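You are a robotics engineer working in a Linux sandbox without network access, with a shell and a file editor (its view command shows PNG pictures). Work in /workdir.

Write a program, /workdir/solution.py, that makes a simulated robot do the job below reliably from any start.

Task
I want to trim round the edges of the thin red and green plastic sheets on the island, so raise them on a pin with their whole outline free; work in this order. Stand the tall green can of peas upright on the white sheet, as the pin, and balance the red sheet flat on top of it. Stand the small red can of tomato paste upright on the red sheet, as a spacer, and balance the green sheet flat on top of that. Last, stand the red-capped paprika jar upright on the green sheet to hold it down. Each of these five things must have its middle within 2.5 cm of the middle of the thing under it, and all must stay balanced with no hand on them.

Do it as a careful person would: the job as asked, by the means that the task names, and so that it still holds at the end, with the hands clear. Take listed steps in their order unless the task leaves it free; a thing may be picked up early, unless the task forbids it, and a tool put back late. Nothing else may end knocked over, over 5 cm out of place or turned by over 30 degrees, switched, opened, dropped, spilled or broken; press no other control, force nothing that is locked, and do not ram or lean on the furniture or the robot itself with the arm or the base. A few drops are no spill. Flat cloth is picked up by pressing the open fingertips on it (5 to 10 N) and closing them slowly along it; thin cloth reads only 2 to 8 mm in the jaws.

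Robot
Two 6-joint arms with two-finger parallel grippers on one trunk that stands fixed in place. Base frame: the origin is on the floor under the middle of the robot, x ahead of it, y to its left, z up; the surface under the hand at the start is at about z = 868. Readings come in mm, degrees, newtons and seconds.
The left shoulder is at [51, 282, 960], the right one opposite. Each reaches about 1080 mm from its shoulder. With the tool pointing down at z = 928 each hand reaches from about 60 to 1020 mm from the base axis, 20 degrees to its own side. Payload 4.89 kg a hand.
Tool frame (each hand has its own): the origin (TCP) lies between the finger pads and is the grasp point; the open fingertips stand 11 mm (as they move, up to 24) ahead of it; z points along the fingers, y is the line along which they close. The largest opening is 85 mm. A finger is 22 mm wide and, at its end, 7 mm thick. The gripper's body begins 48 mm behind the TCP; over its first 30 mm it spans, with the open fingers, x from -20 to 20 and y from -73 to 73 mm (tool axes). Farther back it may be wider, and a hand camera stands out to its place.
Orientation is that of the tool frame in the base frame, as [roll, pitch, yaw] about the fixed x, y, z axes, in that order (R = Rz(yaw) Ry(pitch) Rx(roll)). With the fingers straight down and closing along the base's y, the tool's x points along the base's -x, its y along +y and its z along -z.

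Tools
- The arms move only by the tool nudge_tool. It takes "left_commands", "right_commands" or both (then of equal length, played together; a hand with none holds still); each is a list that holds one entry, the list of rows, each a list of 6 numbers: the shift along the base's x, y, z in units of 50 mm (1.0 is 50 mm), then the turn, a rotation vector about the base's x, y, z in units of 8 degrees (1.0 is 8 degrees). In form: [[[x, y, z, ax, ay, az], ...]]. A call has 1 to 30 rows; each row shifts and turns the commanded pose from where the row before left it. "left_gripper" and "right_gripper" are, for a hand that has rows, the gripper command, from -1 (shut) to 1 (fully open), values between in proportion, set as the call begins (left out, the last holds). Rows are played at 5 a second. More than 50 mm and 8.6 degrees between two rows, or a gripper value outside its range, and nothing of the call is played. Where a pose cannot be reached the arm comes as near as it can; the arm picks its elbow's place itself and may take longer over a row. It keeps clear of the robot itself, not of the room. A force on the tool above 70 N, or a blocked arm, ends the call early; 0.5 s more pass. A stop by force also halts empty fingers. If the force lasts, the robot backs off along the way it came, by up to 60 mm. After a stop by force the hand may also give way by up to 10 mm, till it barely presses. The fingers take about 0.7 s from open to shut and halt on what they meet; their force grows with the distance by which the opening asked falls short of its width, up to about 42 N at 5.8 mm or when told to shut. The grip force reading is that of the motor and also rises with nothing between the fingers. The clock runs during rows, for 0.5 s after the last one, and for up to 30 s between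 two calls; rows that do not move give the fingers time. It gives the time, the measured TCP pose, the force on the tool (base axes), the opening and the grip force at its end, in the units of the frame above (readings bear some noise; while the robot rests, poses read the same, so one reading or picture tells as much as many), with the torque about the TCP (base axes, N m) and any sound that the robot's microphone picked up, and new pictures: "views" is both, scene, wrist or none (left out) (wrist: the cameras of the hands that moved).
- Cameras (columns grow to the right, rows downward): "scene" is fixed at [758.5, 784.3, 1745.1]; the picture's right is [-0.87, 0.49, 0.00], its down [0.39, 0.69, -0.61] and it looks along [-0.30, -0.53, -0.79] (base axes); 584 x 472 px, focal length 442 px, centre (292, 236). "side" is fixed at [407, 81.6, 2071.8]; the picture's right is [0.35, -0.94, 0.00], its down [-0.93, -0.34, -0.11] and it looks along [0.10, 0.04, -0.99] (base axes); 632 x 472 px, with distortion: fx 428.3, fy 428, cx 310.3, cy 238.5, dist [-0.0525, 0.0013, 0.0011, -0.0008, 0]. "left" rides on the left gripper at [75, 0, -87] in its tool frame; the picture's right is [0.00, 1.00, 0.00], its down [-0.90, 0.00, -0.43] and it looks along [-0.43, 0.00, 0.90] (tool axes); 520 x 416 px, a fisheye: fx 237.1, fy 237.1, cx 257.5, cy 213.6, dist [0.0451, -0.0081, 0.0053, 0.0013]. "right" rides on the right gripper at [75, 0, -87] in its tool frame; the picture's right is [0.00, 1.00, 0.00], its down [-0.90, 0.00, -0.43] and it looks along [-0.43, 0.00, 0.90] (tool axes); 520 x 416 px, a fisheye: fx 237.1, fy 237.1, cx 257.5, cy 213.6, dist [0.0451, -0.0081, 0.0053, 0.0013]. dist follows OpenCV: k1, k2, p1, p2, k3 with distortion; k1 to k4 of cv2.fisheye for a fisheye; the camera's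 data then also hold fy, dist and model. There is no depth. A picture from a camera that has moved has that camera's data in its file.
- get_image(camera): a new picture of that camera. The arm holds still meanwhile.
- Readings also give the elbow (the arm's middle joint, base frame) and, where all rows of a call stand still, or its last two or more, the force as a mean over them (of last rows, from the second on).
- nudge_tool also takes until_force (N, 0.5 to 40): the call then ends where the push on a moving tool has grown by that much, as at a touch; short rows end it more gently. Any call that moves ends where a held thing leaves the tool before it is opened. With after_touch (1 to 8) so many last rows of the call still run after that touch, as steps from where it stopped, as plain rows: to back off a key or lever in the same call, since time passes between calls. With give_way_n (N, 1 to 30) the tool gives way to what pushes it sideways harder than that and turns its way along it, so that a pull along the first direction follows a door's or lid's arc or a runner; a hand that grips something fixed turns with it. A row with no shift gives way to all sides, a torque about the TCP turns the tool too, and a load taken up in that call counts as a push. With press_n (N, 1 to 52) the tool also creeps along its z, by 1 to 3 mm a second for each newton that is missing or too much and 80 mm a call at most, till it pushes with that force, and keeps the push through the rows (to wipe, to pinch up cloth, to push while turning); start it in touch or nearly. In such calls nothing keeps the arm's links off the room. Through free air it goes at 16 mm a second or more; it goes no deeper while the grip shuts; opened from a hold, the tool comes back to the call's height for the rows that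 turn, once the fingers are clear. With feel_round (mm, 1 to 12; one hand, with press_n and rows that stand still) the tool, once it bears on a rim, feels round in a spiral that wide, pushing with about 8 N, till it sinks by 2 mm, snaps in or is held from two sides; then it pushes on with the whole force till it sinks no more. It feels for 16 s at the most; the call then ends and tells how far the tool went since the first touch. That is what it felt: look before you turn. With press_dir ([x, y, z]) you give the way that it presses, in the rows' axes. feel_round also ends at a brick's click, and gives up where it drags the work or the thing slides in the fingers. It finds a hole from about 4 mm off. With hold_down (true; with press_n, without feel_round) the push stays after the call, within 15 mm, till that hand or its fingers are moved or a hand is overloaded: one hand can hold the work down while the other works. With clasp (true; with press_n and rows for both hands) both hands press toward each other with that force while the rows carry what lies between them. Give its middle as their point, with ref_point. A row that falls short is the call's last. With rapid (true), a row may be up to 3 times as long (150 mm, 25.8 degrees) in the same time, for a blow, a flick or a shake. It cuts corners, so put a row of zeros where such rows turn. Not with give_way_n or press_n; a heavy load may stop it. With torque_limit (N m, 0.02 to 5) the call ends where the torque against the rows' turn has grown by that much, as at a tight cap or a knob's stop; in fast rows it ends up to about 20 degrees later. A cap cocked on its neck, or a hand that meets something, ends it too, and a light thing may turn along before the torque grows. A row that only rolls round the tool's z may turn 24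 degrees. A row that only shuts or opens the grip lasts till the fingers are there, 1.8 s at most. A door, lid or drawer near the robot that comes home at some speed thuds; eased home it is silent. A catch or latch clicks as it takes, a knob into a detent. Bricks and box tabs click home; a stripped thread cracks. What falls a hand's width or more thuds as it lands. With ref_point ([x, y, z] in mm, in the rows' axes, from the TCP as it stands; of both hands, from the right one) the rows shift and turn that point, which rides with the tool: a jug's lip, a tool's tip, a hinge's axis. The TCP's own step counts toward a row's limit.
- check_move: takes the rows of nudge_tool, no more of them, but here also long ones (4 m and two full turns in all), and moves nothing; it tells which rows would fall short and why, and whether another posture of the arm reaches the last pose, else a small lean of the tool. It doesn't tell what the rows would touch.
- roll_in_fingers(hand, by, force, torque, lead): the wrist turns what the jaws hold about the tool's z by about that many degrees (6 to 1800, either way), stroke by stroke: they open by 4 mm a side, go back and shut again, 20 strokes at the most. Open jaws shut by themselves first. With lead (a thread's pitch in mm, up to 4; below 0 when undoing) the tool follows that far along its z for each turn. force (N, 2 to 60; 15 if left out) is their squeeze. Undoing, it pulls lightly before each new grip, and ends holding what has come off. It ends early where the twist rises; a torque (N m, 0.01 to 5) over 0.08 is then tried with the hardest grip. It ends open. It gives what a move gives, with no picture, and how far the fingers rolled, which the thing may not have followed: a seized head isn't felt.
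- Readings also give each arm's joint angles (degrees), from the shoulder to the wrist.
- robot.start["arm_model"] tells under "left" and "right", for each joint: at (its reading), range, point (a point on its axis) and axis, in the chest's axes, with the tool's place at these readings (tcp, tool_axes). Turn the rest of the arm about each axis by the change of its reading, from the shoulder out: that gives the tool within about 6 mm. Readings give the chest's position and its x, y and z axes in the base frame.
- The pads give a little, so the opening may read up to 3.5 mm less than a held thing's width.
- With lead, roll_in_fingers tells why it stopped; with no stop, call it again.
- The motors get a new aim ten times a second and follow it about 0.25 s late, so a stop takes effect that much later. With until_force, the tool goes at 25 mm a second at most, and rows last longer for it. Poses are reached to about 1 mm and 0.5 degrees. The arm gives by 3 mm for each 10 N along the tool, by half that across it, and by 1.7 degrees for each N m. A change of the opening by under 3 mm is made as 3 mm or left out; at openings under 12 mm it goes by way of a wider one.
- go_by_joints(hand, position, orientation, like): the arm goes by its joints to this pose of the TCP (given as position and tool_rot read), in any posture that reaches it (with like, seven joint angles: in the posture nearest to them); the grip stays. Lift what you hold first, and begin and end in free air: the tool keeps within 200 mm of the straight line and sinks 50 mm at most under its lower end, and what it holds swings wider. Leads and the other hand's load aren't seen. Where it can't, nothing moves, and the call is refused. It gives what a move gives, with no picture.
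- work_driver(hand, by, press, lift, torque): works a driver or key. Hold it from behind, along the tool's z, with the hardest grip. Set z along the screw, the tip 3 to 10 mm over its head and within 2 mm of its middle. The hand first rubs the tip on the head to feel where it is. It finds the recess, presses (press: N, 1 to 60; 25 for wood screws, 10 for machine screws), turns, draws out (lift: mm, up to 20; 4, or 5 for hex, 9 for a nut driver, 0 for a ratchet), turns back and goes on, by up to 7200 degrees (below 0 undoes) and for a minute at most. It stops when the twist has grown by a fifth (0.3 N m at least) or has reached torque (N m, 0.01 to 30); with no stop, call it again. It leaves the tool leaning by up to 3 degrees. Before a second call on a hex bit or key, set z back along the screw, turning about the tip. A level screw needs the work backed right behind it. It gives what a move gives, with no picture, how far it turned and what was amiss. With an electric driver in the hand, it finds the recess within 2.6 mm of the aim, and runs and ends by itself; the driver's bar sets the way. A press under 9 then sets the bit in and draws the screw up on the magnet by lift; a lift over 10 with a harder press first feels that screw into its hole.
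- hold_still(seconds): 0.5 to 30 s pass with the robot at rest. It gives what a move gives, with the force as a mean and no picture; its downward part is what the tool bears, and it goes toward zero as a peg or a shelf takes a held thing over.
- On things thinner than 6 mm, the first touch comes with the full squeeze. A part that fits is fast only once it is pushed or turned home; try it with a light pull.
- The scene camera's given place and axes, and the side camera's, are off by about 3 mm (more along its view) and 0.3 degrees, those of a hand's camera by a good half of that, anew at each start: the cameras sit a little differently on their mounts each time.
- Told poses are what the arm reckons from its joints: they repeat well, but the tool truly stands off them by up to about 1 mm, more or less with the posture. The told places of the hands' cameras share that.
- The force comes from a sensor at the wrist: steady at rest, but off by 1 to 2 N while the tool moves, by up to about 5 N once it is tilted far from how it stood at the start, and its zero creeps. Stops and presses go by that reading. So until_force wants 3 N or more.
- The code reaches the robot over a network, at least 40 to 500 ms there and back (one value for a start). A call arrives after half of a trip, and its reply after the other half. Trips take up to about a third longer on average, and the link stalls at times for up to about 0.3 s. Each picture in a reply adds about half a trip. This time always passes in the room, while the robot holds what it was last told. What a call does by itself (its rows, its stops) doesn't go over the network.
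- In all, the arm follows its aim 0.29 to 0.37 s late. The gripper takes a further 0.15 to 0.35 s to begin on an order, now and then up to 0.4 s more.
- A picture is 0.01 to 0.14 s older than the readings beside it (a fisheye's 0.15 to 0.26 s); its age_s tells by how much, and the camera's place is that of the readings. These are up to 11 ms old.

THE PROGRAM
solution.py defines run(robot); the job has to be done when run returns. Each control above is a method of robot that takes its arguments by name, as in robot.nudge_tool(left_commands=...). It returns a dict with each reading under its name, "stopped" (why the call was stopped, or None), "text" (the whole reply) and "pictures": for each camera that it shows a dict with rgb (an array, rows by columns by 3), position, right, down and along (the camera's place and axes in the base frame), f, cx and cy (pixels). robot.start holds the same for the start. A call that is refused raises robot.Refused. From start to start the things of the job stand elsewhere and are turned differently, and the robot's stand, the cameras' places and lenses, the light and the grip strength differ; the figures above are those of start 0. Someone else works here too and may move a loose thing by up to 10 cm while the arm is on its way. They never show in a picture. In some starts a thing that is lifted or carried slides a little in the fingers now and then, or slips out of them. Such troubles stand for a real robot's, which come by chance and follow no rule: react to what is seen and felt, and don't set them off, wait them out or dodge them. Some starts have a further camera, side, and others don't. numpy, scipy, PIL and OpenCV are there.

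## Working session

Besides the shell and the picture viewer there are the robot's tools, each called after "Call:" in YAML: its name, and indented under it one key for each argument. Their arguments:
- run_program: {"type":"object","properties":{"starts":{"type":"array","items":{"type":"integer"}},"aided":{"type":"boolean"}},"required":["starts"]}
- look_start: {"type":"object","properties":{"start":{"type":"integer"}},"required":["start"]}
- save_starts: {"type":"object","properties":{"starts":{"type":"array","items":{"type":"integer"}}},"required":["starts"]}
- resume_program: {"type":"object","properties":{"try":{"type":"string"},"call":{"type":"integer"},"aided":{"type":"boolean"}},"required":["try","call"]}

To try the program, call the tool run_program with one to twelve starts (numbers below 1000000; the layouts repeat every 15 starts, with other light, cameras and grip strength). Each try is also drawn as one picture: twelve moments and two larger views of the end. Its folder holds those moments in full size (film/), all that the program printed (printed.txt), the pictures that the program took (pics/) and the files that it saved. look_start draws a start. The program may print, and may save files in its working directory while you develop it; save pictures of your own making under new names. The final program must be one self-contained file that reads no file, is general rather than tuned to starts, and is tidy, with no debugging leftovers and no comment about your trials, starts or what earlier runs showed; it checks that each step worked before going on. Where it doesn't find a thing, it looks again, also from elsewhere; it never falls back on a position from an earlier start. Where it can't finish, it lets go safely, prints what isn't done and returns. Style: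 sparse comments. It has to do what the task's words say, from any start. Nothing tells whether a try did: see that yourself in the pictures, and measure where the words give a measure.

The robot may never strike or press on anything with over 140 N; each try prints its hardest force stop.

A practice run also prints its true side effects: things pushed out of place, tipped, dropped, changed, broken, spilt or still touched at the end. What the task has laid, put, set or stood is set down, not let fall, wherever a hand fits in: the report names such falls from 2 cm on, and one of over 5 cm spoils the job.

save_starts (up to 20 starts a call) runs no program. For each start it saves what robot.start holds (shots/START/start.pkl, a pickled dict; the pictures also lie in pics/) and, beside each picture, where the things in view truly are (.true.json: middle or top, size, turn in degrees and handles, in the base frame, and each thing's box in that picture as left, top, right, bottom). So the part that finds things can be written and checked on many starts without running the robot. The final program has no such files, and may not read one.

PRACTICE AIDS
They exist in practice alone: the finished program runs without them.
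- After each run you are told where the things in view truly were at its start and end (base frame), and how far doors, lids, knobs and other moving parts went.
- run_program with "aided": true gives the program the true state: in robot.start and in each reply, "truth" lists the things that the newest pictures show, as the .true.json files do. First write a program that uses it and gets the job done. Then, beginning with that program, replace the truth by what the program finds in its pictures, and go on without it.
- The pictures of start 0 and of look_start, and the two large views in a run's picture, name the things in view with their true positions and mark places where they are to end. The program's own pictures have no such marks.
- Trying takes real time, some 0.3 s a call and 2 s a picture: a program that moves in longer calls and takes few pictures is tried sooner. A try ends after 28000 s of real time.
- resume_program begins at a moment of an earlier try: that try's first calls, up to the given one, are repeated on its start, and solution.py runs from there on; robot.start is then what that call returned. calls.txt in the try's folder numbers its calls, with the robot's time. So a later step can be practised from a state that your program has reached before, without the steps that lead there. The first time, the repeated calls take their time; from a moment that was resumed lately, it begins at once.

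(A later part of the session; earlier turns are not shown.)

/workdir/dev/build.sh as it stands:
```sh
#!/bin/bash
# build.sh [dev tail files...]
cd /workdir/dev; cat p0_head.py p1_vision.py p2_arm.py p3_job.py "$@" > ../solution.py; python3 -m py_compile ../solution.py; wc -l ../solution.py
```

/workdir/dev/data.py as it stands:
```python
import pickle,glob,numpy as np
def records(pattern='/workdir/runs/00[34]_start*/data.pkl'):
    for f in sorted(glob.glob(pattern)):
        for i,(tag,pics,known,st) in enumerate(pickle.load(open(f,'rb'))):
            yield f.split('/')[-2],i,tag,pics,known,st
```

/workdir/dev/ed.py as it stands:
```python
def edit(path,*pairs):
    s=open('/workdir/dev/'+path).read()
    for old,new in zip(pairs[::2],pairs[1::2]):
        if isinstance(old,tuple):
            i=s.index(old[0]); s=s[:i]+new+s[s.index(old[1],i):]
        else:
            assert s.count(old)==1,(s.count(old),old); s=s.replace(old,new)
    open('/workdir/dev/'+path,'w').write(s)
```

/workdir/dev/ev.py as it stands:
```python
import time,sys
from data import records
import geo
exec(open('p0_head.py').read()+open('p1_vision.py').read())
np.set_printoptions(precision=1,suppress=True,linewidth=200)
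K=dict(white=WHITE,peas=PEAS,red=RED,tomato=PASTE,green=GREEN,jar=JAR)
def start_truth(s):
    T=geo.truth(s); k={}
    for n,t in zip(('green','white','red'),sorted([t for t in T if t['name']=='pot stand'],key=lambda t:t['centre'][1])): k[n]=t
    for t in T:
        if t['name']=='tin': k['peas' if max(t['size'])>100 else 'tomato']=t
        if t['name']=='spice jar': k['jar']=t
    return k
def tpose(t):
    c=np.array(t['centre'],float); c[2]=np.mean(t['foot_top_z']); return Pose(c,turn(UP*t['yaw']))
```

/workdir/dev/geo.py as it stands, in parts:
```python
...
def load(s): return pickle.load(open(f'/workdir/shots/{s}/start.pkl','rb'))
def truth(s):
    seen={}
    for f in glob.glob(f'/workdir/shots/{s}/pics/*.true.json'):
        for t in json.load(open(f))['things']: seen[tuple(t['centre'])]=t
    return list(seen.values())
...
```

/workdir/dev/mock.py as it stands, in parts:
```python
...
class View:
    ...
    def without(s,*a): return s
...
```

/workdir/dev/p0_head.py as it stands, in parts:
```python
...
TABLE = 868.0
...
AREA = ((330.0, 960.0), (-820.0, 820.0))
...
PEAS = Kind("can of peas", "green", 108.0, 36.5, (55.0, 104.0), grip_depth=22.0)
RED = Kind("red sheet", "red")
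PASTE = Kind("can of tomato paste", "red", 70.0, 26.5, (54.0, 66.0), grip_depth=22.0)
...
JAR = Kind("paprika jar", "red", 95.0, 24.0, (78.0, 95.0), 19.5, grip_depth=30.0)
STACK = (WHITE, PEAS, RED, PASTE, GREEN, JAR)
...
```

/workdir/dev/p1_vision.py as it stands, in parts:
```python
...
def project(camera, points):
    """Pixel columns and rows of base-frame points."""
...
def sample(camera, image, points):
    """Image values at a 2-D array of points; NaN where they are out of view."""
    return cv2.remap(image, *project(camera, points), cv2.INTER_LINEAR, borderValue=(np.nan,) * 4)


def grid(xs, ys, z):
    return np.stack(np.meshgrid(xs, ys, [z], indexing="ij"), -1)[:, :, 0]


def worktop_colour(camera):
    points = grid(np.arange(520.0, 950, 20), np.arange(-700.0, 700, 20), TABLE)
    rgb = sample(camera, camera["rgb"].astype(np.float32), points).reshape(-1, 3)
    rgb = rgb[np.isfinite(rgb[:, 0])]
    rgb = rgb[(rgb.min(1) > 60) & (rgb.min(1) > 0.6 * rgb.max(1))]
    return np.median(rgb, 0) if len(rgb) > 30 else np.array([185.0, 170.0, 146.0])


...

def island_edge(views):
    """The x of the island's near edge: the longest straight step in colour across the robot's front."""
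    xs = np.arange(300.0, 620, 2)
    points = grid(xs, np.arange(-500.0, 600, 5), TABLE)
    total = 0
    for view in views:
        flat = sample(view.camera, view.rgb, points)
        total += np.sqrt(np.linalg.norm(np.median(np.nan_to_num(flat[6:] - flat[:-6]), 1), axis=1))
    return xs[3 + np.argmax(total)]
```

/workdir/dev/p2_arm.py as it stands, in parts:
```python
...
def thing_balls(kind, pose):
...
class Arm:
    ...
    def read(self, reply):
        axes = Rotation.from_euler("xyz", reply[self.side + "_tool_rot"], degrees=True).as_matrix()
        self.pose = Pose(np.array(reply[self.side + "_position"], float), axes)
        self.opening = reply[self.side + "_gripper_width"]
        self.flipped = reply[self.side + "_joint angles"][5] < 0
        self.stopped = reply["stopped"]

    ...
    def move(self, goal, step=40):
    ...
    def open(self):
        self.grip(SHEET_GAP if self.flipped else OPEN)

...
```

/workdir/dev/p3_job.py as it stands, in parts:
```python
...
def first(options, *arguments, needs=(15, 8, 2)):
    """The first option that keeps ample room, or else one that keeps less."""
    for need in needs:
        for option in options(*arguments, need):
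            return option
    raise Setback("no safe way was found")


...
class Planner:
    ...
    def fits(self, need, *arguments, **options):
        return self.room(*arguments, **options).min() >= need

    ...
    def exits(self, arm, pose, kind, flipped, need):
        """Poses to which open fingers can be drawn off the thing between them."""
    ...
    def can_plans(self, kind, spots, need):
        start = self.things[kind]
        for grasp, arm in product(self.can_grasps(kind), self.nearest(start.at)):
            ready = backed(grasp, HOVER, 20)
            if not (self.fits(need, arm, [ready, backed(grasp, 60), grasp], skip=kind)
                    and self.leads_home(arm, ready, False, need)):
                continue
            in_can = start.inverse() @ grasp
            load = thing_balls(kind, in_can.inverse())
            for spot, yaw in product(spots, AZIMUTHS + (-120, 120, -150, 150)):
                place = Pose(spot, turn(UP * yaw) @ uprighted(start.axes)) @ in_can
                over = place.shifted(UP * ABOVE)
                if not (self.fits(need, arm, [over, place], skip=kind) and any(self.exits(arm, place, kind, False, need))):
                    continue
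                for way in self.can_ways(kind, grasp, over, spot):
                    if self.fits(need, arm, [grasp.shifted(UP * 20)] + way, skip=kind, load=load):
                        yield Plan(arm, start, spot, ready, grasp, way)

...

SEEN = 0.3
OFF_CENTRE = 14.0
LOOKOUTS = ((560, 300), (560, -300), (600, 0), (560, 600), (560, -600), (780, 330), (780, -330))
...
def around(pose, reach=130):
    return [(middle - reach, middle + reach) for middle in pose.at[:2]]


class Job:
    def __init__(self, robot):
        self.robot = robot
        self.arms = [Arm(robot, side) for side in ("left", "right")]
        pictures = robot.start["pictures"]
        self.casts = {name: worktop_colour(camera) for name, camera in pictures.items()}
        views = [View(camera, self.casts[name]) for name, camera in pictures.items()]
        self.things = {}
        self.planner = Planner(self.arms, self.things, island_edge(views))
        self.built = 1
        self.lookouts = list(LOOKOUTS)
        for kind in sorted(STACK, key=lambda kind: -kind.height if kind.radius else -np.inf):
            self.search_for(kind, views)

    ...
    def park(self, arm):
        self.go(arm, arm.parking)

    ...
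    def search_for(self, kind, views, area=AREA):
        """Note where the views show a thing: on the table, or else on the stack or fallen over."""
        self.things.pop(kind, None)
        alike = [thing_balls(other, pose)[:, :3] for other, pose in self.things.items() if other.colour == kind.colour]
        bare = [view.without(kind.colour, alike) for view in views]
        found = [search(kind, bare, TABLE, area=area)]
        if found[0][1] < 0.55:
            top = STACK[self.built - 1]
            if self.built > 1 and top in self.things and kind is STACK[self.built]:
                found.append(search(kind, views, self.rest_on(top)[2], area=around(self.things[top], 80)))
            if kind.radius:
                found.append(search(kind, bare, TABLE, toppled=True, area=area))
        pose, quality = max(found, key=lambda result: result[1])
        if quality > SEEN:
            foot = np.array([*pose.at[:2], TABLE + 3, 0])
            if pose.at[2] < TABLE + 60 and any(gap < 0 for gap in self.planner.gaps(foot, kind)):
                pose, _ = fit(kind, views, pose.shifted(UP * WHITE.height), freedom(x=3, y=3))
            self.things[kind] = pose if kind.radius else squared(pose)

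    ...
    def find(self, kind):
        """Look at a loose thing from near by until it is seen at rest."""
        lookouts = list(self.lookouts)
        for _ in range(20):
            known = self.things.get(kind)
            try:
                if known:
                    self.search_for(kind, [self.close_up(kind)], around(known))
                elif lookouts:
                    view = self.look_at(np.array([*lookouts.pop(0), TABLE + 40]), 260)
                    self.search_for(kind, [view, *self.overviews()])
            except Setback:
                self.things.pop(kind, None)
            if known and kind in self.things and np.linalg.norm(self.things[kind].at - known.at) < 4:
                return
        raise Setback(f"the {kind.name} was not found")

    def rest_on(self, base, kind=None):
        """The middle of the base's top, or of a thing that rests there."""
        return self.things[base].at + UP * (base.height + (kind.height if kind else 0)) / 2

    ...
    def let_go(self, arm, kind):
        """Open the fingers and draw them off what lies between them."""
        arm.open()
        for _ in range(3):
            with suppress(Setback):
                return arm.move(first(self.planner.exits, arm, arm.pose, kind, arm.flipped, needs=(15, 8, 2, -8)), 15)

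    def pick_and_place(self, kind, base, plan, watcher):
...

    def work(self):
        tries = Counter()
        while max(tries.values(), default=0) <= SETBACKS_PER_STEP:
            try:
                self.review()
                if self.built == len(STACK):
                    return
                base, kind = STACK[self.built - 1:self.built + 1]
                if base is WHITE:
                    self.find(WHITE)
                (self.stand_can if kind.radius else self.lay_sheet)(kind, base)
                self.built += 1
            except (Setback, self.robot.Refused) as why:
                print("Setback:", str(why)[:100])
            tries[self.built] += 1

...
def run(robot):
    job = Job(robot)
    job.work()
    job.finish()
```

Call:
save_starts:
  starts: [15,16,17,18,19,20,21,22,23,24,25,26,27,28,29,30,31,32,33,34]

```text
shots/15: start.pkl, pics/000_scene.true.json, pics/000_right.true.json, pics/000_left.true.json, pics/000_side.true.json
shots/16: start.pkl, pics/000_scene.true.json, pics/000_right.true.json, pics/000_left.true.json, pics/000_side.true.json
shots/17: start.pkl, pics/000_scene.true.json, pics/000_right.true.json, pics/000_left.true.json, pics/000_side.true.json
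shots/18: start.pkl, pics/000_scene.true.json, pics/000_right.true.json, pics/000_left.true.json, pics/000_side.true.json
shots/19: start.pkl, pics/000_scene.true.json, pics/000_right.true.json, pics/000_left.true.json, pics/000_side.true.json
shots/20: start.pkl, pics/000_scene.true.json, pics/000_right.true.json, pics/000_left.true.json, pics/000_side.true.json
shots/21: start.pkl, pics/000_scene.true.json, pics/000_right.true.json, pics/000_left.true.json, pics/000_side.true.json
shots/22: start.pkl, pics/000_scene.true.json, pics/000_right.true.json, pics/000_left.true.json, pics/000_side.true.json
shots/23: start.pkl, pics/000_scene.true.json, pics/000_right.true.json, pics/000_left.true.json, pics/000_side.true.json
shots/24: start.pkl, pics/000_scene.true.json, pics/000_right.true.json, pics/000_left.true.json, pics/000_side.true.json
shots/25: start.pkl, pics/000_scene.true.json, pics/000_right.true.json, pics/000_left.true.json, pics/000_side.true.json
shots/26: start.pkl, pics/000_scene.true.json, pics/000_right.true.json, pics/000_left.true.json, pics/000_side.true.json
shots/27: start.pkl, pics/000_scene.true.json, pics/000_right.true.json, pics/000_left.true.json, pics/000_side.true.json
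shots/28: start.pkl, pics/000_scene.true.json, pics/000_right.true.json, pics/000_left.true.json, pics/000_side.true.json
shots/29: start.pkl, pics/000_scene.true.json, pics/000_right.true.json, pics/000_left.true.json, pics/000_side.true.json
shots/30: start.pkl, pics/000_scene.true.json, pics/000_right.true.json, pics/000_left.true.json, pics/000_side.true.json
shots/31: start.pkl, pics/000_scene.true.json, pics/000_right.true.json, pics/000_left.true.json, pics/000_side.true.json
shots/32: start.pkl, pics/000_scene.true.json, pics/000_right.true.json, pics/000_left.true.json, pics/000_side.true.json
shots/33: start.pkl, pics/000_scene.true.json, pics/000_right.true.json, pics/000_left.true.json, pics/000_side.true.json
shots/34: start.pkl, pics/000_scene.true.json, pics/000_right.true.json, pics/000_left.true.json, pics/000_side.true.json
```

```bash
cd /workdir/dev && cat > t3.py <<'E'
import os
os.environ['OMP_NUM_THREADS']=os.environ['OPENBLAS_NUM_THREADS']='1'
exec(open('ev.py').read()+open('p2_arm.py').read()+open('p3_job.py').read())
cv2.setNumThreads(1)
EDGES=[500,450,400,450,400,400,450,450,500,450,500,450,450,400,500]
_s=search; Q={}
def search(kind,views,floor,toppled=False,area=AREA):
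    r=_s(kind,views,floor,toppled,area); Q.setdefault(kind,[]).append(r[1]); return r
def one(a):
    s,drop=a; Q.clear()
    d=dict(geo.load(s)); k=start_truth(s)
    if drop and 'side' not in d['pictures']: return None
    d['pictures']={n:p for n,p in d['pictures'].items() if not(drop and n=='side')}
    class R: start=d
    j=Job(R); line=f"{s:3d} {len(d['pictures'])} edge {j.planner.edge-EDGES[s%15]:3.0f}"; bad=abs(j.planner.edge-EDGES[s%15])>5
    for n,kind in K.items():
        p=j.things.get(kind); e=np.linalg.norm(p.at[:2]-k[n]['centre'][:2]) if p else 999
        b=e>12 or (p.tilt>45); bad|=b
        if b or Q[kind][0]<0.42: line+=f" | {n} {'/'.join(f'{q:.2f}' for q in Q[kind])} {e:.0f}"+('!!' if b else ''); bad=True
    return line if bad else None
import multiprocessing as mp
with mp.Pool(2) as P:
    for l in P.map(one,[(s,d) for s in eval(sys.argv[1]) for d in (0,1)],1):
        if l: print(l)
E
time python3 t3.py "range(35)"; python3 - <<'E'
import pickle
print([s for s in range(35) if 'side' not in pickle.load(open(f'/workdir/shots/{s}/start.pkl','rb'))['pictures']])
E
```

```text
  6 3 edge  -4 | tomato 0.58 12!!
  7 4 edge   4 | tomato 0.47/0.37 16!!
  7 3 edge -136 | tomato 0.49/0.38 16!!
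  8 4 edge   2 | tomato 0.36/0.39 766!!
  8 3 edge   2 | tomato 0.36/0.40 811!!
  9 4 edge   0 | tomato 0.63 22!!
  9 3 edge   0 | tomato 0.65 18!!
 14 3 edge -178 | tomato 0.51/0.36 14!!
 16 4 edge   2 | peas 0.47/0.36 16!! | tomato 0.53/0.34 22!! | jar 0.64 17!!
 16 3 edge -122 | peas 0.49/0.37 22!! | tomato 0.59 16!! | jar 0.67 16!!
 18 4 edge   6
 18 3 edge   6
 20 4 edge   2 | tomato 0.53/0.38 23!!
 20 3 edge  -4 | tomato 0.61 21!!
 23 4 edge   6 | tomato 0.37/0.42 696!!
 23 3 edge   6 | tomato 0.29/0.35 767!!
 24 3 edge  -4 | jar 0.62 14!!
 33 4 edge   6
 33 3 edge   8 | tomato 0.39/0.40 757!!
[]
real	3m8.864s
user	5m53.178s
sys	0m3.740s
```

```bash
cd /workdir/dev && cat > t4.py <<'E'
exec(open('ev.py').read()+open('p2_arm.py').read()+open('p3_job.py').read())
from PIL import Image
tiles=[]
for s in (23,8,14):
    d=dict(geo.load(s)); k=start_truth(s)
    class R: start=d
    j=Job(R); p=j.things[PASTE]; print(s,p.at,k['tomato']['centre'],sorted(set(t['name'] for t in geo.truth(s))))
    im=d['pictures']['scene']['rgb'].copy()
    for q,c in ((p.at,(255,0,255)),(np.array(k['tomato']['centre']),(0,255,255))):
        u,v=project(d['pictures']['scene'],q); cv2.circle(im,(int(u),int(v)),22,c,1)
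    tiles.append(im)
Image.fromarray(np.hstack(tiles)).save('/tmp/v.png')
E
python3 t4.py
```

```text
23 [ 874.7 -149.   894.5] [739.0, 534.0, 903.0] ['ball of mince', 'pot stand', 'spice jar', 'tin', 'walnut']
8 [ 869.  -220.8  894.5] [739.0, 534.0, 903.0] ['ball of mince', 'pot stand', 'spice jar', 'tin']
14 [618.3 434.2 903. ] [620.0, 437.0, 903.0] ['ball of mince', 'pot stand', 'spice jar', 'tin']
```

View /tmp/v.png

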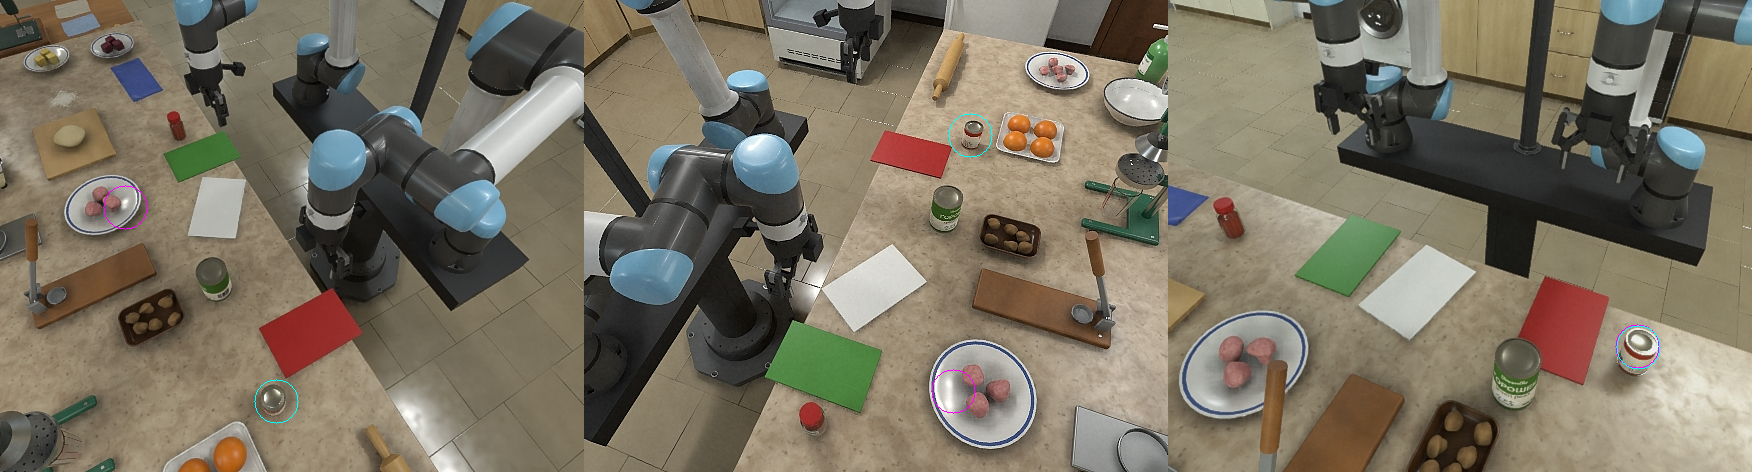

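```bash
cd /workdir && for s in 0 13; do awk '/PRELUDE DONE/{f=1} f' runs/009_start$s/log.txt | grep "search" | grep -E "peas|tomato|jar" | sed 's/   search//; s/can of //; s/ paste//; s/paprika //' | awk '{printf "%s; ", $0} END{print ""}' | sed 's/\[[0-9]* t[0-9]*\]//g; s/\.[0-9] / /g; s/  */ /g' | cut -c1-2300; done
```

```text
 peas 4 868 [551 434 922. ] 0 q 0.33; peas 4 lying [607 439 904.5] 156 q 0.86; jar 4 868 [ 647 -386 915.5] 0 q 0.49; jar 4 lying [ 601 -523 892. ] 41 q 0.69; tomato 4 868 [614 568 903. ] 0 q 0.29; tomato 4 lying [607 558 894.5] 172 q 0.83; peas 1 868 [583 424 922. ] 0 q 0.21; peas 1 lying [604 436 904.5] 156 q 0.85; peas 1 868 [583 423 922. ] 0 q 0.21; peas 1 lying [604 435 904.5] 156 q 0.87; peas 1 868 [602 436 922. ] 0 q 0.70; peas 1 868 [602. 436 922. ] 0 q 0.69; tomato 1 868 [597 547 903. ] 0 q 0.33; tomato 1 988 None None q 0.00; tomato 1 lying [604 555 894.5] 173 q 0.91; tomato 1 868 [603 556 903. ] 0 q 0.71; jar 1 868 [ 571 -529 915.5] 0 q 0.08; jar 1 1064 None None q 0.00; jar 1 lying [ 602 -522 892. ] 40 q 0.87; jar 1 868 [ 605 -520 915.5] 0 q 0.84; 
 peas 4 868 [620 155 922. ] 0 q 0.27; peas 4 lying [591 117 904.5] 50 q 0.75; jar 4 868 [ 480 -541 915.5] 0 q 0.41; jar 4 lying [ 490 -560 892. ] 24 q 0.80; tomato 4 868 [754 586 903. ] 0 q 0.20; tomato 4 lying [591 554. 894.5] -7 q 0.74; peas 1 868 [615 150. 922. ] 0 q 0.21; peas 1 lying [593 122 904.5] 49 q 0.75; peas 1 868 [609 156 922. ] 0 q 0.21; peas 1 lying [594 123. 904.5] 49 q 0.74; peas 1 868 [595 121 922. ] 0 q 0.66; peas 3 868 [602 119 922. ] 0 q 0.58; peas 1 868 [603 121 922. ] 0 q 0.67; tomato 1 868 [585 558 903. ] 0 q 0.27; tomato 1 988 None None q 0.00; tomato 1 lying [594 563. 894.5] -9 q 0.82; tomato 1 868 [587 556 903. ] 0 q 0.27; tomato 1 988 None None q 0.00; tomato 1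 lying [594 563 894.5] -10 q 0.81; tomato 1 868 [593 561 903. ] 0 q 0.56; tomato 1 868 [594. 560 903. ] 0 q 0.59; jar 1 868 [ 460 -569 915.5] 0 q 0.23; jar 1 1064 None None q 0.00; jar 1 lying [ 493 -561 892. ] 24 q 0.88; jar 1 868 [ 499 -559 915.5] 0 q 0.86; 
```

```bash
cd /workdir/dev && cat > t5.py <<'E'
import os,pickle
os.environ['OMP_NUM_THREADS']=os.environ['OPENBLAS_NUM_THREADS']='1'
exec(open('ev.py').read()+open('p2_arm.py').read()+open('p3_job.py').read())
cv2.setNumThreads(1)
def one(s):
    f,sh=pickle.load(open(f'/workdir/runs/009_start{s}/shots.pkl','rb')); casts={n:worktop_colour(p) for n,p in f.items()}; out=[]
    for c,n,p,T in sh[::2]:
        if n not in('left','right'): continue
        v=View(p,casts[n])
        clouds=[np.array(t['centre'])+np.array(list(product((-1,1),repeat=3)))*(55 if t['name']!='pot stand' else 0) for t in T]
        clouds+=[thing_balls(RED,tpose(t))[:,:3] for t in T if t['name']=='pot stand']
        for kind in (PEAS,PASTE,JAR):
            b=v.without(kind.colour,clouds)
            for top in (False,True):
                pose,q=search(kind,[b],TABLE,top)
                if q>(0.4 if top else 0.25): out.append((round(q,2),s,c,kind.name[-5:],top,pose.at[:2].astype(int).tolist(),int(np.linalg.norm(pose.at-v.eye))))
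    return out
import multiprocessing as mp
with mp.Pool(2) as P: r=sum(P.map(one,[0,13]),[])
for x in sorted(r)[::-1][:16]: print(*x)
print(len(r))
E
time python3 t5.py
```

```text
0.53 13 195 paste True [797, -146] 542
0.51 0 172 paste True [908, -224] 583
0.51 0 161 paste True [896, -216] 572
0.5 13 115 paste True [786, -232] 466
0.49 13 141 paste True [774, -211] 441
0.48 13 71 paste True [788, -251] 923
0.47 0 51 paste True [968, -171] 632
0.46 13 166 paste True [836, -156] 654
0.46 0 74 paste True [920, -138] 495
0.45 0 272 paste True [929, -148] 661
0.44 13 51 paste True [755, -206] 471
0.44 0 144 paste True [605, 549] 320
0.42 13 134 paste True [798, -273] 546
0.42 13 4 paste True [756, -171] 343
0.4 13 311 paste True [800, -260] 610
0.4 0 125 paste True [931, -215] 465
33
real	0m48.642s
user	1m22.601s
sys	0m0.647s
```

```bash
cd /workdir/dev && sed -i 's/for top in (False,True)/for top in (False,)/; s/sh\[::2\]/sh/; s/\[:16\]/[:10]/' t5.py && python3 t5.py; cat > t6.py <<'E'
exec(open('ev.py').read())
EDGES=[500,450,400,450,400,400,450,450,500,450,500,450,450,400,500]
import matplotlib; matplotlib.use('Agg')
E
cat > t6.py <<'E'
exec(open('ev.py').read())
from PIL import Image
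rows=[]
for s in (7,14,16):
    d=geo.load(s); r=[]
    for n in ('scene','left','right'):
        p=d['pictures'][n]; pts=grid(np.arange(250.,650,2),np.arange(-500.,600,4),TABLE)
        r.append(np.nan_to_num(sample(p,p['rgb'].astype(np.float32),pts)).astype(np.uint8))
    rows.append(np.hstack(r))
Image.fromarray(np.vstack(rows)).save('/tmp/v.png')
E
python3 t6.py
```

```text
0.46 0 301 a jar False [674, -802] 387
0.42 13 329 a jar False [571, -822] 345
0.41 13 198 a jar False [536, -832] 789
0.4 13 279  peas False [957, 219] 878
0.4 13 187 a jar False [535, -834] 790
0.39 0 309 a jar False [656, -830] 387
0.39 13 232 paste False [723, 39] 599
0.37 13 195 a jar False [535, -833] 790
0.34 0 93 paste False [903, -114] 696
0.33 0 172 a jar False [886, -169] 536
47
```

View /tmp/v.png

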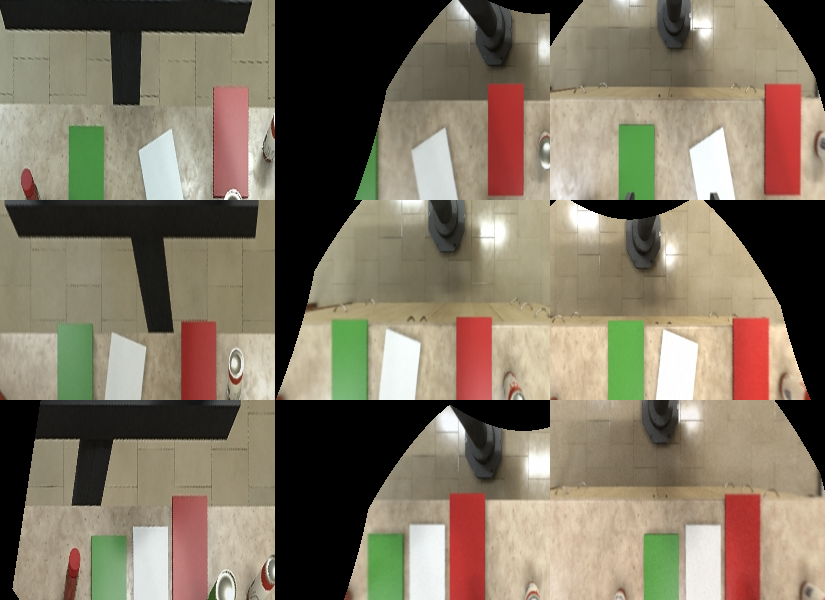

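```bash
cd /workdir && cat runs/00[5-9]*/log.txt | grep -E "search .* 1 (868|9|10)" | sed 's/.*search //; s/ 1 [0-9]* .* q / /' | sort | awk '{q=$NF; $NF=""; a[$0]=a[$0]" "q} END{for(k in a) print k, a[k]}' | sed 's/ 0\./ /g' | cut -c1-330
cd dev; cat > t6.py <<'E'
exec(open('ev.py').read())
import warnings; warnings.simplefilter('ignore')
EDGES=[500,450,400,450,400,400,450,450,500,450,500,450,450,400,500]
xs = np.arange(300.0, 620, 2); points = grid(xs, np.arange(-500.0, 600, 5), TABLE)
S={}
for s in range(35):
    for n,p in geo.load(s)['pictures'].items():
        v=View(p,worktop_colour(p)); flat=sample(p,v.rgb,points)
        d=np.median(np.nan_to_num(flat[6:]-flat[:-6]),1); inner=np.nan_to_num(np.nanmedian(flat[6:],1)); outer=np.nan_to_num(np.nanmedian(flat[:-6],1))
        S[s,n]=np.linalg.norm(d,axis=1),inner,outer,d
top=np.array([1.09,1,.86])
F=dict(sqrt=lambda a,i,o,d:np.sqrt(a), tanh=lambda a,i,o,d:np.tanh(a*8)+.2*a, log=lambda a,i,o,d:np.log(a+.03),
  top=lambda a,i,o,d:np.sqrt(a)*np.exp(-3*np.linalg.norm(i-top,axis=1)**2), cap=lambda a,i,o,d:np.sqrt(a)*(o.min(1)>.3), both=lambda a,i,o,d:a/(a+.1)*(o.min(1)>.25))
for name,f in F.items():
    e=[];m=[]
    for s in range(35):
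        for cams in (('scene','left','right','side'),('scene','left','right')):
            t=sum(f(*S[s,n]) for n in cams); x=xs[3:-3]; e.append(x[np.argmax(t)]-EDGES[s%15]); far=abs(x-EDGES[s%15])>16; m.append((t[~far].max()-t[far].max())/np.ptp(t))
    e=np.array(e); print(name,(abs(e)>8).sum(),e.mean().round(1),e.min(),e.max(),np.sort(m)[:4].round(2).tolist())
E
python3 t6.py
```

```text
paprika jar   00 00 08 23 80 83 83 84 84 84 84 85 85 85 85 85 85 86 86 86 86 86 86 86 86 87
green sheet   81 83 87 88 88 89 89 90 90 91 92 92 92 92 93 93
red sheet   85 87 87 87 89 91 91 94 94 94 94 94 94 94 95 95 95 95 95 95 96 96 96 96
can of tomato paste   00 00 00 00 01 05 07 07 09 09 09 09 10 10 10 10 10 10 11 12 12 13 13 17 19 19 19 20 20 20 20 20 20 20 21 27 27 33 56 59 59 61 67 70 70 71 71 71 71 71 72 72 73 74 74 75 79
can of peas   21 21 21 21 57 62 63 66 67 67 69 69 69 70 70 70 70 70 71 72 74 76 76 77 78 78 79
white sheet   16 43 48 50 50 51 51 52 53 68 68 68 72 73 76 78 78 78 92 92 92 92 93 94 94 94 94 95 95 95 96
sqrt 3 -5.8 -178.0 8.0 [-0.47999998927116394, -0.2800000011920929, -0.07000000029802322, 0.11999999731779099]
tanh 1 -1.7 -136.0 6.0 [-0.09000000357627869, 0.20999999344348907, 0.3799999952316284, 0.38999998569488525]
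log 2 -3.4 -136.0 8.0 [-0.33000001311302185, -0.05999999865889549, 0.17000000178813934, 0.2800000011920929]
top 3 -5.7 -174.0 8.0 [-0.39, -0.18, -0.01, 0.16]
cap 1 -1.5 -132.0 8.0 [-0.10999999940395355, 0.18000000715255737, 0.20999999344348907, 0.28999999165534973]
both 1 -1.5 -134.0 6.0 [-0.10000000149011612, 0.25, 0.3199999928474426, 0.3499999940395355]
```

```bash
cd /workdir/dev; python3 - <<'E'
s=open('t6.py').read()
s=s[:s.index('top=np.array')]+'''
A=lambda s,cams:np.array([S[s,n][0] for n in cams])
print(np.round(100*A(7,('scene','left','right'))[:,[2,5,8,11,68,71,74,77]]).astype(int).tolist())
F=dict(med=lambda a:np.median(a,0), med2=lambda a:np.sort(a,0)[:-1].sum(0), s2=lambda a:np.sqrt(np.sort(a,0)[:-1]).sum(0), t2=lambda a:np.tanh(8*a).sum(0)+np.median(a,0)*4)
for name,f in F.items():
    e=[];m=[]
    for s in range(35):
        for cams in (('scene','left','right','side'),('scene','left','right')):
            t=f(A(s,cams)); x=xs[3:-3]; e.append(x[np.argmax(t)]-EDGES[s%15]); far=abs(x-EDGES[s%15])>16; m.append(float((t[~far].max()-t[far].max())/np.ptp(t)))
    e=np.array(e); print(name,(abs(e)>8).sum(),e.mean().round(1),e.min(),e.max(),np.sort(m)[:4].round(2).tolist())
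'''
open('t6.py','w').write(s)
E
python3 t6.py
```

```text
[[102, 61, 2, 0, 0, 2, 6, 17], [0, 0, 0, 0, 0, 0, 0, 0], [0, 2, 2, 1, 7, 22, 12, 0]]
med 0 -0.3 -6.0 8.0 [0.51, 0.58, 0.61, 0.69]
med2 0 0.1 -6.0 6.0 [0.61, 0.68, 0.7, 0.71]
s2 0 0.1 -4.0 6.0 [0.41, 0.41, 0.44, 0.48]
t2 0 -0.1 -6.0 6.0 [0.12, 0.43, 0.44, 0.45]
```

```bash
cd /workdir/dev; python3 - <<'E'
from ed import edit
edit('p1_vision.py',
('\n\n\ndef island_edge','    xs = np.arange(300.0'),'''

def island_edge(views):
    """The x of the island's near edge: a straight step in colour on which several views agree."""
''',
("    total = 0\n","    return xs[3 +"),'''    flats = [sample(view.camera, view.rgb, points) for view in views]
    steps = [np.linalg.norm(np.median(np.nan_to_num(flat[6:] - flat[:-6]), 1), axis=1) for flat in flats]
''',
"np.argmax(total)]","np.argmax(np.sum(steps, 0) - np.max(steps, 0))]")
edit('p3_job.py',"SEEN = 0.3\n","SEEN, FOUND, CLEAR = 0.3, 0.42, 0.6\n",
("        found = [search(kind, bare, TABLE, area=area)]","            foot = np.array"),'''        found = [search(kind, bare, TABLE, area=area)]
        if found[0][1] < CLEAR:
            top = STACK[self.built - 1]
            if self.built > 1 and top in self.things and kind is STACK[self.built]:
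                found.append(search(kind, views, self.rest_on(top)[2], area=around(self.things[top], 80)))
            if kind.radius:
                fallen = search(kind, bare, TABLE, toppled=True, area=area)
                found += [fallen] if fallen[1] > CLEAR else []
        pose, quality = max(found, key=lambda result: result[1])
        if quality > FOUND:
''',
"""    def work(self):
        tries = Counter()
""","""    def work(self):
        for kind in STACK:
            if kind not in self.things:
                with suppress(Setback, self.robot.Refused):
                    self.find(kind)
        tries = Counter()
""")
E
tail -12 p1_vision.py | cat -A | tail -4 | cut -c1-80; sed -i 's/b=e>12 or/b=e>25 or/; s/if b or Q\[kind\]\[0\]<0.42/if b/; s/>5$/>7/' t3.py; python3 t3.py "range(35)"
```

```text
    flats = [sample(view.camera, view.rgb, points) for view in views]$
    steps = [np.linalg.norm(np.median(np.nan_to_num(flat[6:] - flat[:-6]), 1), a
    return xs[3 + np.argmax(np.sum(steps, 0) - np.max(steps, 0))]$
$
  8 4 edge   2 | tomato 0.36/0.39 999!!
  8 3 edge   2 | tomato 0.36/0.40 999!!
 23 4 edge   6 | tomato 0.37/0.42 999!!
 23 3 edge   4 | tomato 0.29/0.35 999!!
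 33 3 edge   6 | tomato 0.39/0.40 999!!
```

```bash
cd /workdir/dev; python3 mock.py real "range(15)" | cut -c1-250; python3 mock.py rand "range(60)" | cut -c1-250; cat > tail_noside.py <<'E'
_run0 = _run
def _run(robot):
    robot.start = dict(robot.start); robot.start["pictures"] = {n: p for n, p in robot.start["pictures"].items() if n != "side"}
    _run0(robot)
E
./build.sh tail_log.py tail_noside.py; cat res.py
```

```text
bad 0
bad 0
1073 ../solution.py
import sys,glob,re
for d in sorted(glob.glob(f'/workdir/runs/{sys.argv[1]}_start*'),key=lambda d:int(d.split('start')[-1])):
    L=open(d+'/log.txt').read().splitlines()
    print(d.split('_')[-1],[re.sub(r'\] SETBACK','',l)[1:70] for l in L if 'SETBACK' in l])
```

Call:
run_program:
  starts: [23,16,26,28]

```text
start 23: the program ran to its end; ended at 320 s after 214 calls; force stops 0; side effects: none; picture: runs/011_start23/film.png
truly, at the start (base frame, mm): tin middle [734.0, 212.0, 922.0], turned 60.0 degrees; pot stand middle [624.0, -34.0, 871.0], turned 56.0 degrees; pot stand middle [580.0, 432.0, 871.0], turned 0.0 degrees; tin middle [739.0, 534.0, 903.0], turned 119.0 degrees; pot stand middle [585.0, -252.0, 871.0], turned 0.0 degrees; spice jar middle [617.0, -371.0, 915.0], turned -14.0 degrees; ball of mince middle [894.0, -180.0, 895.0], turned -96.0 degrees; walnut middle [864.0, 241.0, 883.0], turned 12.0 degrees; ball of mince middle [916.0, -233.0, 895.0], turned 82.0 degrees
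truly, at the end (base frame, mm): tin middle [623.0, -33.0, 928.0], turned 60.0 degrees; pot stand middle [624.0, -34.0, 871.0], turned 56.0 degrees; pot stand middle [624.0, -32.0, 985.0], turned 0.0 degrees; tin middle [625.0, -33.0, 1023.0], turned 119.0 degrees; pot stand middle [626.0, -33.0, 1061.0], turned 0.0 degrees; spice jar middle [629.0, -33.0, 1111.0], turned -13.0 degrees
truly, parts that move: nut cracker lever turns from 0 (shut) to 62 (open) degrees: -0 at the start, -0 to -0 on the way, -0 at the end
clock 319.5 calls 214

start 16: the program ran to its end; ended at 379 s after 244 calls; force stops 0; side effects: none; picture: runs/011_start16/film.png
truly, at the start (base frame, mm): tin middle [714.0, 315.0, 922.0], turned -88.0 degrees; pot stand middle [610.0, 112.0, 871.0], turned 0.0 degrees; pot stand middle [548.0, 270.0, 871.0], turned 0.0 degrees; tin middle [641.0, 527.0, 903.0], turned -176.0 degrees; pot stand middle [628.0, -55.0, 871.0], turned 0.0 degrees; spice jar middle [646.0, -216.0, 915.0], turned -102.0 degrees; orange half middle [819.0, 529.0, 889.0], turned 20.0 degrees; orange half middle [819.0, 611.0, 889.0], turned 48.0 degrees; walnut middle [814.0, 333.0, 883.0], turned 12.0 degrees; small tray middle [860.0, 570.0, 874.0], turned 0.0 degrees; walnut middle [817.0, 281.0, 886.0], turned 4.0 degrees; rolling pin middle [534.0, 830.0, 894.0], turned 90.0 degrees; walnut middle [860.0, 323.0, 886.0], turned 6.0 degrees; orange half middle [901.0, 529.0, 889.0], turned 32.0 degrees
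truly, at the end (base frame, mm): tin middle [611.0, 112.0, 928.0], turned -89.0 degrees; pot stand middle [610.0, 112.0, 871.0], turned 0.0 degrees; pot stand middle [610.0, 111.0, 985.0], turned 0.0 degrees; tin middle [612.0, 112.0, 1023.0], turned -177.0 degrees; pot stand middle [611.0, 111.0, 1061.0], turned 0.0 degrees; spice jar middle [614.0, 111.0, 1111.0], turned -100.0 degrees
truly, parts that move: nut cracker lever turns from 0 (shut) to 62 (open) degrees: -0 at the start, -0 to -0 on the way, -0 at the end; bowl cupboard left door turns from 0 (shut) to 105 (open) degrees: 0 at the start, 0 to 0 on the way, 0 at the end; tool chest top drawer slides from 0 (shut) to 224 (open) mm: 0 at the start, 0 to 0 on the way, 0 at the end
Setback: the hand met something on its way to the can of peas
Setback: stopped in row 3 (right hand): the held thing left the tool; the commanded pose is now the measured 
clock 378.5 calls 244

start 26: the program ran to its end; ended at 362 s after 192 calls; force stops 0; side effects: none; picture: runs/011_start26/film.png
truly, at the start (base frame, mm): tin middle [710.0, 227.0, 922.0], turned 0.0 degrees; pot stand middle [630.0, 73.0, 871.0], turned -177.0 degrees; pot stand middle [564.0, 352.0, 871.0], turned 0.0 degrees; tin middle [723.0, 663.0, 903.0], turned 86.0 degrees; pot stand middle [606.0, -113.0, 871.0], turned 0.0 degrees; spice jar middle [829.0, -324.0, 915.0], turned -78.0 degrees; orange half middle [819.0, 529.0, 889.0], turned 20.0 degrees; orange half middle [819.0, 611.0, 889.0], turned 48.0 degrees; rolling pin middle [534.0, 830.0, 894.0], turned 90.0 degrees; small tray middle [860.0, 570.0, 874.0], turned 0.0 degrees; walnut middle [814.0, 318.0, 883.0], turned 12.0 degrees; orange half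 middle [901.0, 529.0, 889.0], turned 32.0 degrees; walnut middle [817.0, 266.0, 886.0], turned 4.0 degrees; orange half middle [901.0, 611.0, 889.0], turned 81.0 degrees; walnut middle [860.0, 308.0, 886.0], turned 6.0 degrees; ball of mince middle [844.0, -103.0, 895.0], turned -96.0 degrees
truly, at the end (base frame, mm): tin middle [631.0, 73.0, 928.0], turned 0.0 degrees; pot stand middle [630.0, 73.0, 871.0], turned -177.0 degrees; pot stand middle [630.0, 74.0, 985.0], turned 0.0 degrees; tin middle [631.0, 74.0, 1023.0], turned 83.0 degrees; pot stand middle [630.0, 73.0, 1061.0], turned 0.0 degrees; spice jar middle [630.0, 70.0, 1111.0], turned -79.0 degrees
truly, parts that move: tool chest top drawer slides from 0 (shut) to 224 (open) mm: 0 at the start, 0 to 0 on the way, 0 at the end; nut cracker lever turns from 0 (shut) to 62 (open) degrees: -0 at the start, -0 to -0 on the way, -0 at the end; bowl cupboard left door turns from 0 (shut) to 105 (open) degrees: 0 at the start, 0 to 0 on the way, 0 at the end; dial scale pan slides from -1 (shut) to 20 (open) mm: 0 at the start, 0 to 0 on the way, 0 at the end; patty press lever turns from 0 (shut) to 80 (open) degrees: -0 at the start, -0 to -0 on the way, -0 at the end; dial scale needle turns from -15 (shut) to 310 (open) degrees: 0.1 at the start, 0.1 to 0.1 on the way, 0.1 at the end
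clock 361.9 calls 192

start 28: the program ran to its end; ended at 379 s after 253 calls; force stops 0; side effects: none; picture: runs/011_start28/film.png
truly, at the start (base frame, mm): tin middle [660.0, 150.0, 922.0], turned 0.0 degrees; pot stand middle [511.0, -195.0, 871.0], turned 149.0 degrees; pot stand middle [532.0, 273.0, 871.0], turned 0.0 degrees; tin middle [612.0, 598.0, 903.0], turned -130.0 degrees; pot stand middle [525.0, -428.0, 871.0], turned 0.0 degrees; spice jar middle [682.0, -364.0, 915.0], turned 96.0 degrees; ball of mince middle [794.0, -180.0, 895.0], turned -96.0 degrees; ball of mince middle [816.0, -233.0, 895.0], turned 82.0 degrees; walnut middle [764.0, 241.0, 883.0], turned 12.0 degrees; walnut middle [767.0, 189.0, 886.0], turned 4.0 degrees; plate middle [820.0, -200.0, 879.0], turned 0.0 degrees; ball of mince middle [850.0, -187.0, 895.0], turned 73.0 degrees; walnut middle [810.0, 231.0, 886.0], turned 6.0 degrees; walnut middle [815.0, 181.0, 884.0], turned 4.0 degrees; nut dish middle [810.0, 210.0, 880.0], turned 0.0 degrees; walnut middle [845.0, 222.0, 884.0], turned -12.0 degrees
truly, at the end (base frame, mm): tin middle [512.0, -196.0, 928.0], turned 0.0 degrees; pot stand middle [511.0, -195.0, 871.0], turned 149.0 degrees; pot stand middle [510.0, -195.0, 985.0], turned -46.0 degrees; tin middle [513.0, -195.0, 1023.0], turned -130.0 degrees; pot stand middle [513.0, -196.0, 1061.0], turned 0.0 degrees; spice jar middle [515.0, -195.0, 1111.0], turned 41.0 degrees
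truly, parts that move: nut cracker lever turns from 0 (shut) to 62 (open) degrees: -0 at the start, -0 to -0 on the way, -0 at the end; bowl cupboard right door turns from 0 (shut) to 105 (open) degrees: 0 at the start, 0 to 0 on the way, 0 at the end; dial scale pan slides from -1 (shut) to 20 (open) mm: 0 at the start, 0 to 0 on the way, 0 at the end
Setback: stopped in row 3 (right hand): the held thing left the tool; the commanded pose is now the measured 
clock 378.6 calls 253
```

```bash
cd /workdir; grep -B6 -A7 "hand met" runs/011_start16/log.txt | cut -c1-190; echo; for s in 16 28; do grep -B4 -A8 -m1 "SETBACK stopped" runs/011_start$s/log.txt | cut -c1-170; echo; done; head -14 runs/011_start23/log.txt | tail -9 | cut -c1-120
```

```text
[7 t17]    search can of peas 1 868 [712.  313.7 922. ] 0 q 0.57
[7 t17]    search can of peas 1 lying [717.1 298.  904.5] 170 q 0.15
[10 t20]    search can of peas 1 868 [712.6 314.6 922. ] 0 q 0.53
[10 t20]    search can of peas 1 lying [719.5 304.2 904.5] 171 q 0.20
[12 t22]    fit can of peas [712.3 313.7 922. ] d [-0.3 -0.8  0. ] yaw 0 tilt 0 q 0.60
[14 t26]    stop left [712.1, 314.0, 986.6] [-0.4, -0.6, 1.2] 85.1 stopped in row 8 (left hand): the force on the tool changed by as much as w
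[14 t26] SETBACK the hand met something on its way to the can of peas
[16 t30] review 1
[19 t33]    search white sheet 1 868 [608.1 110.7 871. ] -0 q 0.90
[22 t36]    search can of peas 1 868 [722.5 238.7 922. ] 0 q 0.67
[25 t39]    search can of peas 1 868 [721.6 238.5 922. ] 0 q 0.64
[27 t41]    fit can of peas [721.5 238.5 922. ] d [-0. -0.  0.] yaw 0 tilt 0 q 0.61
[31 t47]    fit can of peas [722.  237.6 922. ] d [ 0.5 -0.9  0. ] yaw 0 tilt 0 q 0.65
[31 t47] transfer can of peas left lean 0 edge 454.0 way [[721, 238, 1014], [608, 110, 1014], [608, 110, 985]]

[189 t295]    fit paprika jar [ 643.3 -217.   915.5] d [-1.8  0.2  0. ] yaw 0 tilt 0 q 0.80
[193 t301]    fit paprika jar [ 643.2 -216.6  915.5] d [-0.2  0.5  0. ] yaw 0 tilt 0 q 0.66
[193 t301] transfer paprika jar right lean 20 edge 454.0 way [[645, -217, 993], [608, -64, 993], [608, -64, 1154], [608, 110, 1154]]
[195 t305]    stop right [644.8, -217.8, 993.7] [-0.6, 1.1, -0.1] 37.3 stopped in row 3 (right hand): the held thing left the tool; the commanded 
[195 t305] SETBACK stopped in row 3 (right hand): the held thing left the tool; the commanded pose is now the
[195 t305] put_back paprika jar 37.3
[197 t306] SETBACK the paprika jar is not in the fingers
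[199 t312] review 5
[203 t318]    fit green sheet [ 609.   110.1 1061. ] d [ 0.1 -0.2  0. ] yaw -0 tilt 0 q 0.83
[208 t325]    search paprika jar 2 868 [ 656.4 -222.8  915.5] 0 q 0.74
[211 t329]    search paprika jar 1 868 [ 645.1 -211.4  915.5] 0 q 0.85
[214 t331]    search paprika jar 1 868 [ 646.1 -211.6  915.5] 0 q 0.81
[218 t335]    fit paprika jar [ 643.8 -210.8  915.5] d [-2.3  0.8  0. ] yaw 0 tilt 0 q 0.81

[176 t275]    fit paprika jar [ 682.9 -365.2  915.5] d [1.3 0.1 0. ] yaw 0 tilt 0 q 0.47
[176 t275] transfer paprika jar right lean 0 edge 400.0 way [[681, -365, 993], [626, -396, 993], [626, -396, 1154], [511, -197, 1154]]
[180 t280]    fit paprika jar [ 677.6 -365.8  978.5] d [-5.1 -0.1  3.3] yaw 0 tilt 0 q 0.69
[181 t281]    stop right [626.4, -396.8, 992.6] [1.2, 0.5, -0.1] 37.2 stopped in row 3 (right hand): the held thing left the tool; the commanded 
[181 t281] SETBACK stopped in row 3 (right hand): the held thing left the tool; the commanded pose is now the
[181 t281] put_back paprika jar 37.2
[183 t282] SETBACK the paprika jar is not in the fingers
[185 t287] review 5
[188 t291]    fit green sheet [ 511.2 -197.7 1061. ] d [0.2 0.1 0. ] yaw -0 tilt 0 q 0.92
[192 t294]    search paprika jar 2 868 [ 639.8 -436.4  915.5] 0 q 0.25
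[192 t294]    search paprika jar 2 1064 [ 590.4 -142.7 1111.5] 0 q 0.00
[192 t294]    search paprika jar 2 lying [ 664.5 -456.8  892. ] -71 q 0.84
[195 t298]    search paprika jar 1 868 [ 638.  -441.4  915.5] 0 q 0.22

[0 t0]    search can of tomato paste 3 868 [729.8 516.4 903. ] 0 q 0.29
[0 t0]    search can of tomato paste 3 lying [ 863.2 -222.7  894.5] 1 q 0.35
[5 t10]    search can of tomato paste 2 868 [735.3 529.7 903. ] 0 q 0.57
[5 t10]    search can of tomato paste 2 lying [ 920.9 -188.7  894.5] -136 q 0.47
[9 t16]    search can of tomato paste 1 868 [738.2 533.1 903. ] 0 q 0.74
[14 t20]    search can of tomato paste 1 868 [739.1 532.8 903. ] 0 q 0.73
[14 t20] review 1
[19 t30]    search white sheet 1 868 [622.9 -35.2 871. ] 56 q 0.94
[22 t33]    search white sheet 1 868 [623.1 -35.3 871. ] 56 q 0.94
```

```bash
cd /workdir/dev; python3 - <<'E'
from ed import edit
import re
edit('p3_job.py',
"        self.robot = robot\n        self.arms =","        self.robot = robot\n        self.troubles = (Setback, robot.Refused)\n        self.arms =",
"        except Setback:\n            self.put_back","        except self.troubles:\n            self.put_back",
"                with suppress(Setback, self.robot.Refused):\n                    self.find(kind)","                with suppress(*self.troubles):\n                    self.find(kind)",
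"            except (Setback, self.robot.Refused) as why:\n                print(\"Setback:\", str(why)[:100])","            except self.troubles as why:\n                print(\"Setback:\", str(why).split(\";\")[0])",
"            with suppress(Setback, self.robot.Refused):\n                self.park(arm)","            with suppress(*self.troubles):\n                self.park(arm)",
"""                if not (self.fits(need, arm, [over, place], skip=kind) and any(self.exits(arm, place, kind, False, need))):
""","""                if not (self.fits(need, arm, [over, place], skip=kind)
                        and any(self.exits(arm, place, kind, False, need))):
""",
"""                return arm.move(first(self.planner.exits, arm, arm.pose, kind, arm.flipped, needs=(15, 8, 2, -8)), 15)
""","""                clear = first(self.planner.exits, arm, arm.pose, kind, arm.flipped, needs=(15, 8, 2, -8))
                return arm.move(clear, 15)
""",
"""        for kind in STACK:
            if kind not in self.things:
                with suppress(*self.troubles):
                    self.find(kind)
        tries = Counter()
""","""        tries = Counter()
""",
"    def work(self):\n",'''    def survey(self):
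        """Look for what the first pictures did not show clearly."""
        for kind in STACK:
            if kind not in self.things:
                with suppress(*self.troubles):
                    self.find(kind)

    def work(self):
''',
"    job.work()\n","    job.survey()\n    job.work()\n")
for i,f in enumerate(('p0_head.py','p1_vision.py','p2_arm.py','p3_job.py')):
    s=open(f).read().strip('\n'); s=re.sub(r'\n{4,}','\n\n\n',s)
    open(f,'w').write(s+('\n\n\n' if i<3 else '\n'))
E
./build.sh; awk 'length>120{print FILENAME": "FNR": "length}' ../solution.py; python3 -m pyflakes ../solution.py 2>&1 | head -5; python3 -m pycodestyle --max-line-length=120 ../solution.py 2>&1 | head -5; grep -n "#" ../solution.py; python3 mock.py real "range(15)"; ./build.sh tail_log.py
```

```text
1036 ../solution.py
python3.13: No module named pyflakes
python3.13: No module named pycodestyle
92:# ---------------------------------------------------------------- seeing
235:        # At a low angle the top of the cap glares, and only its side shows red.
325:# ---------------------------------------------------------------- moving
499:# ---------------------------------------------------------------- planning
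719:# ---------------------------------------------------------------- the job
bad 0
1076 ../solution.py
```

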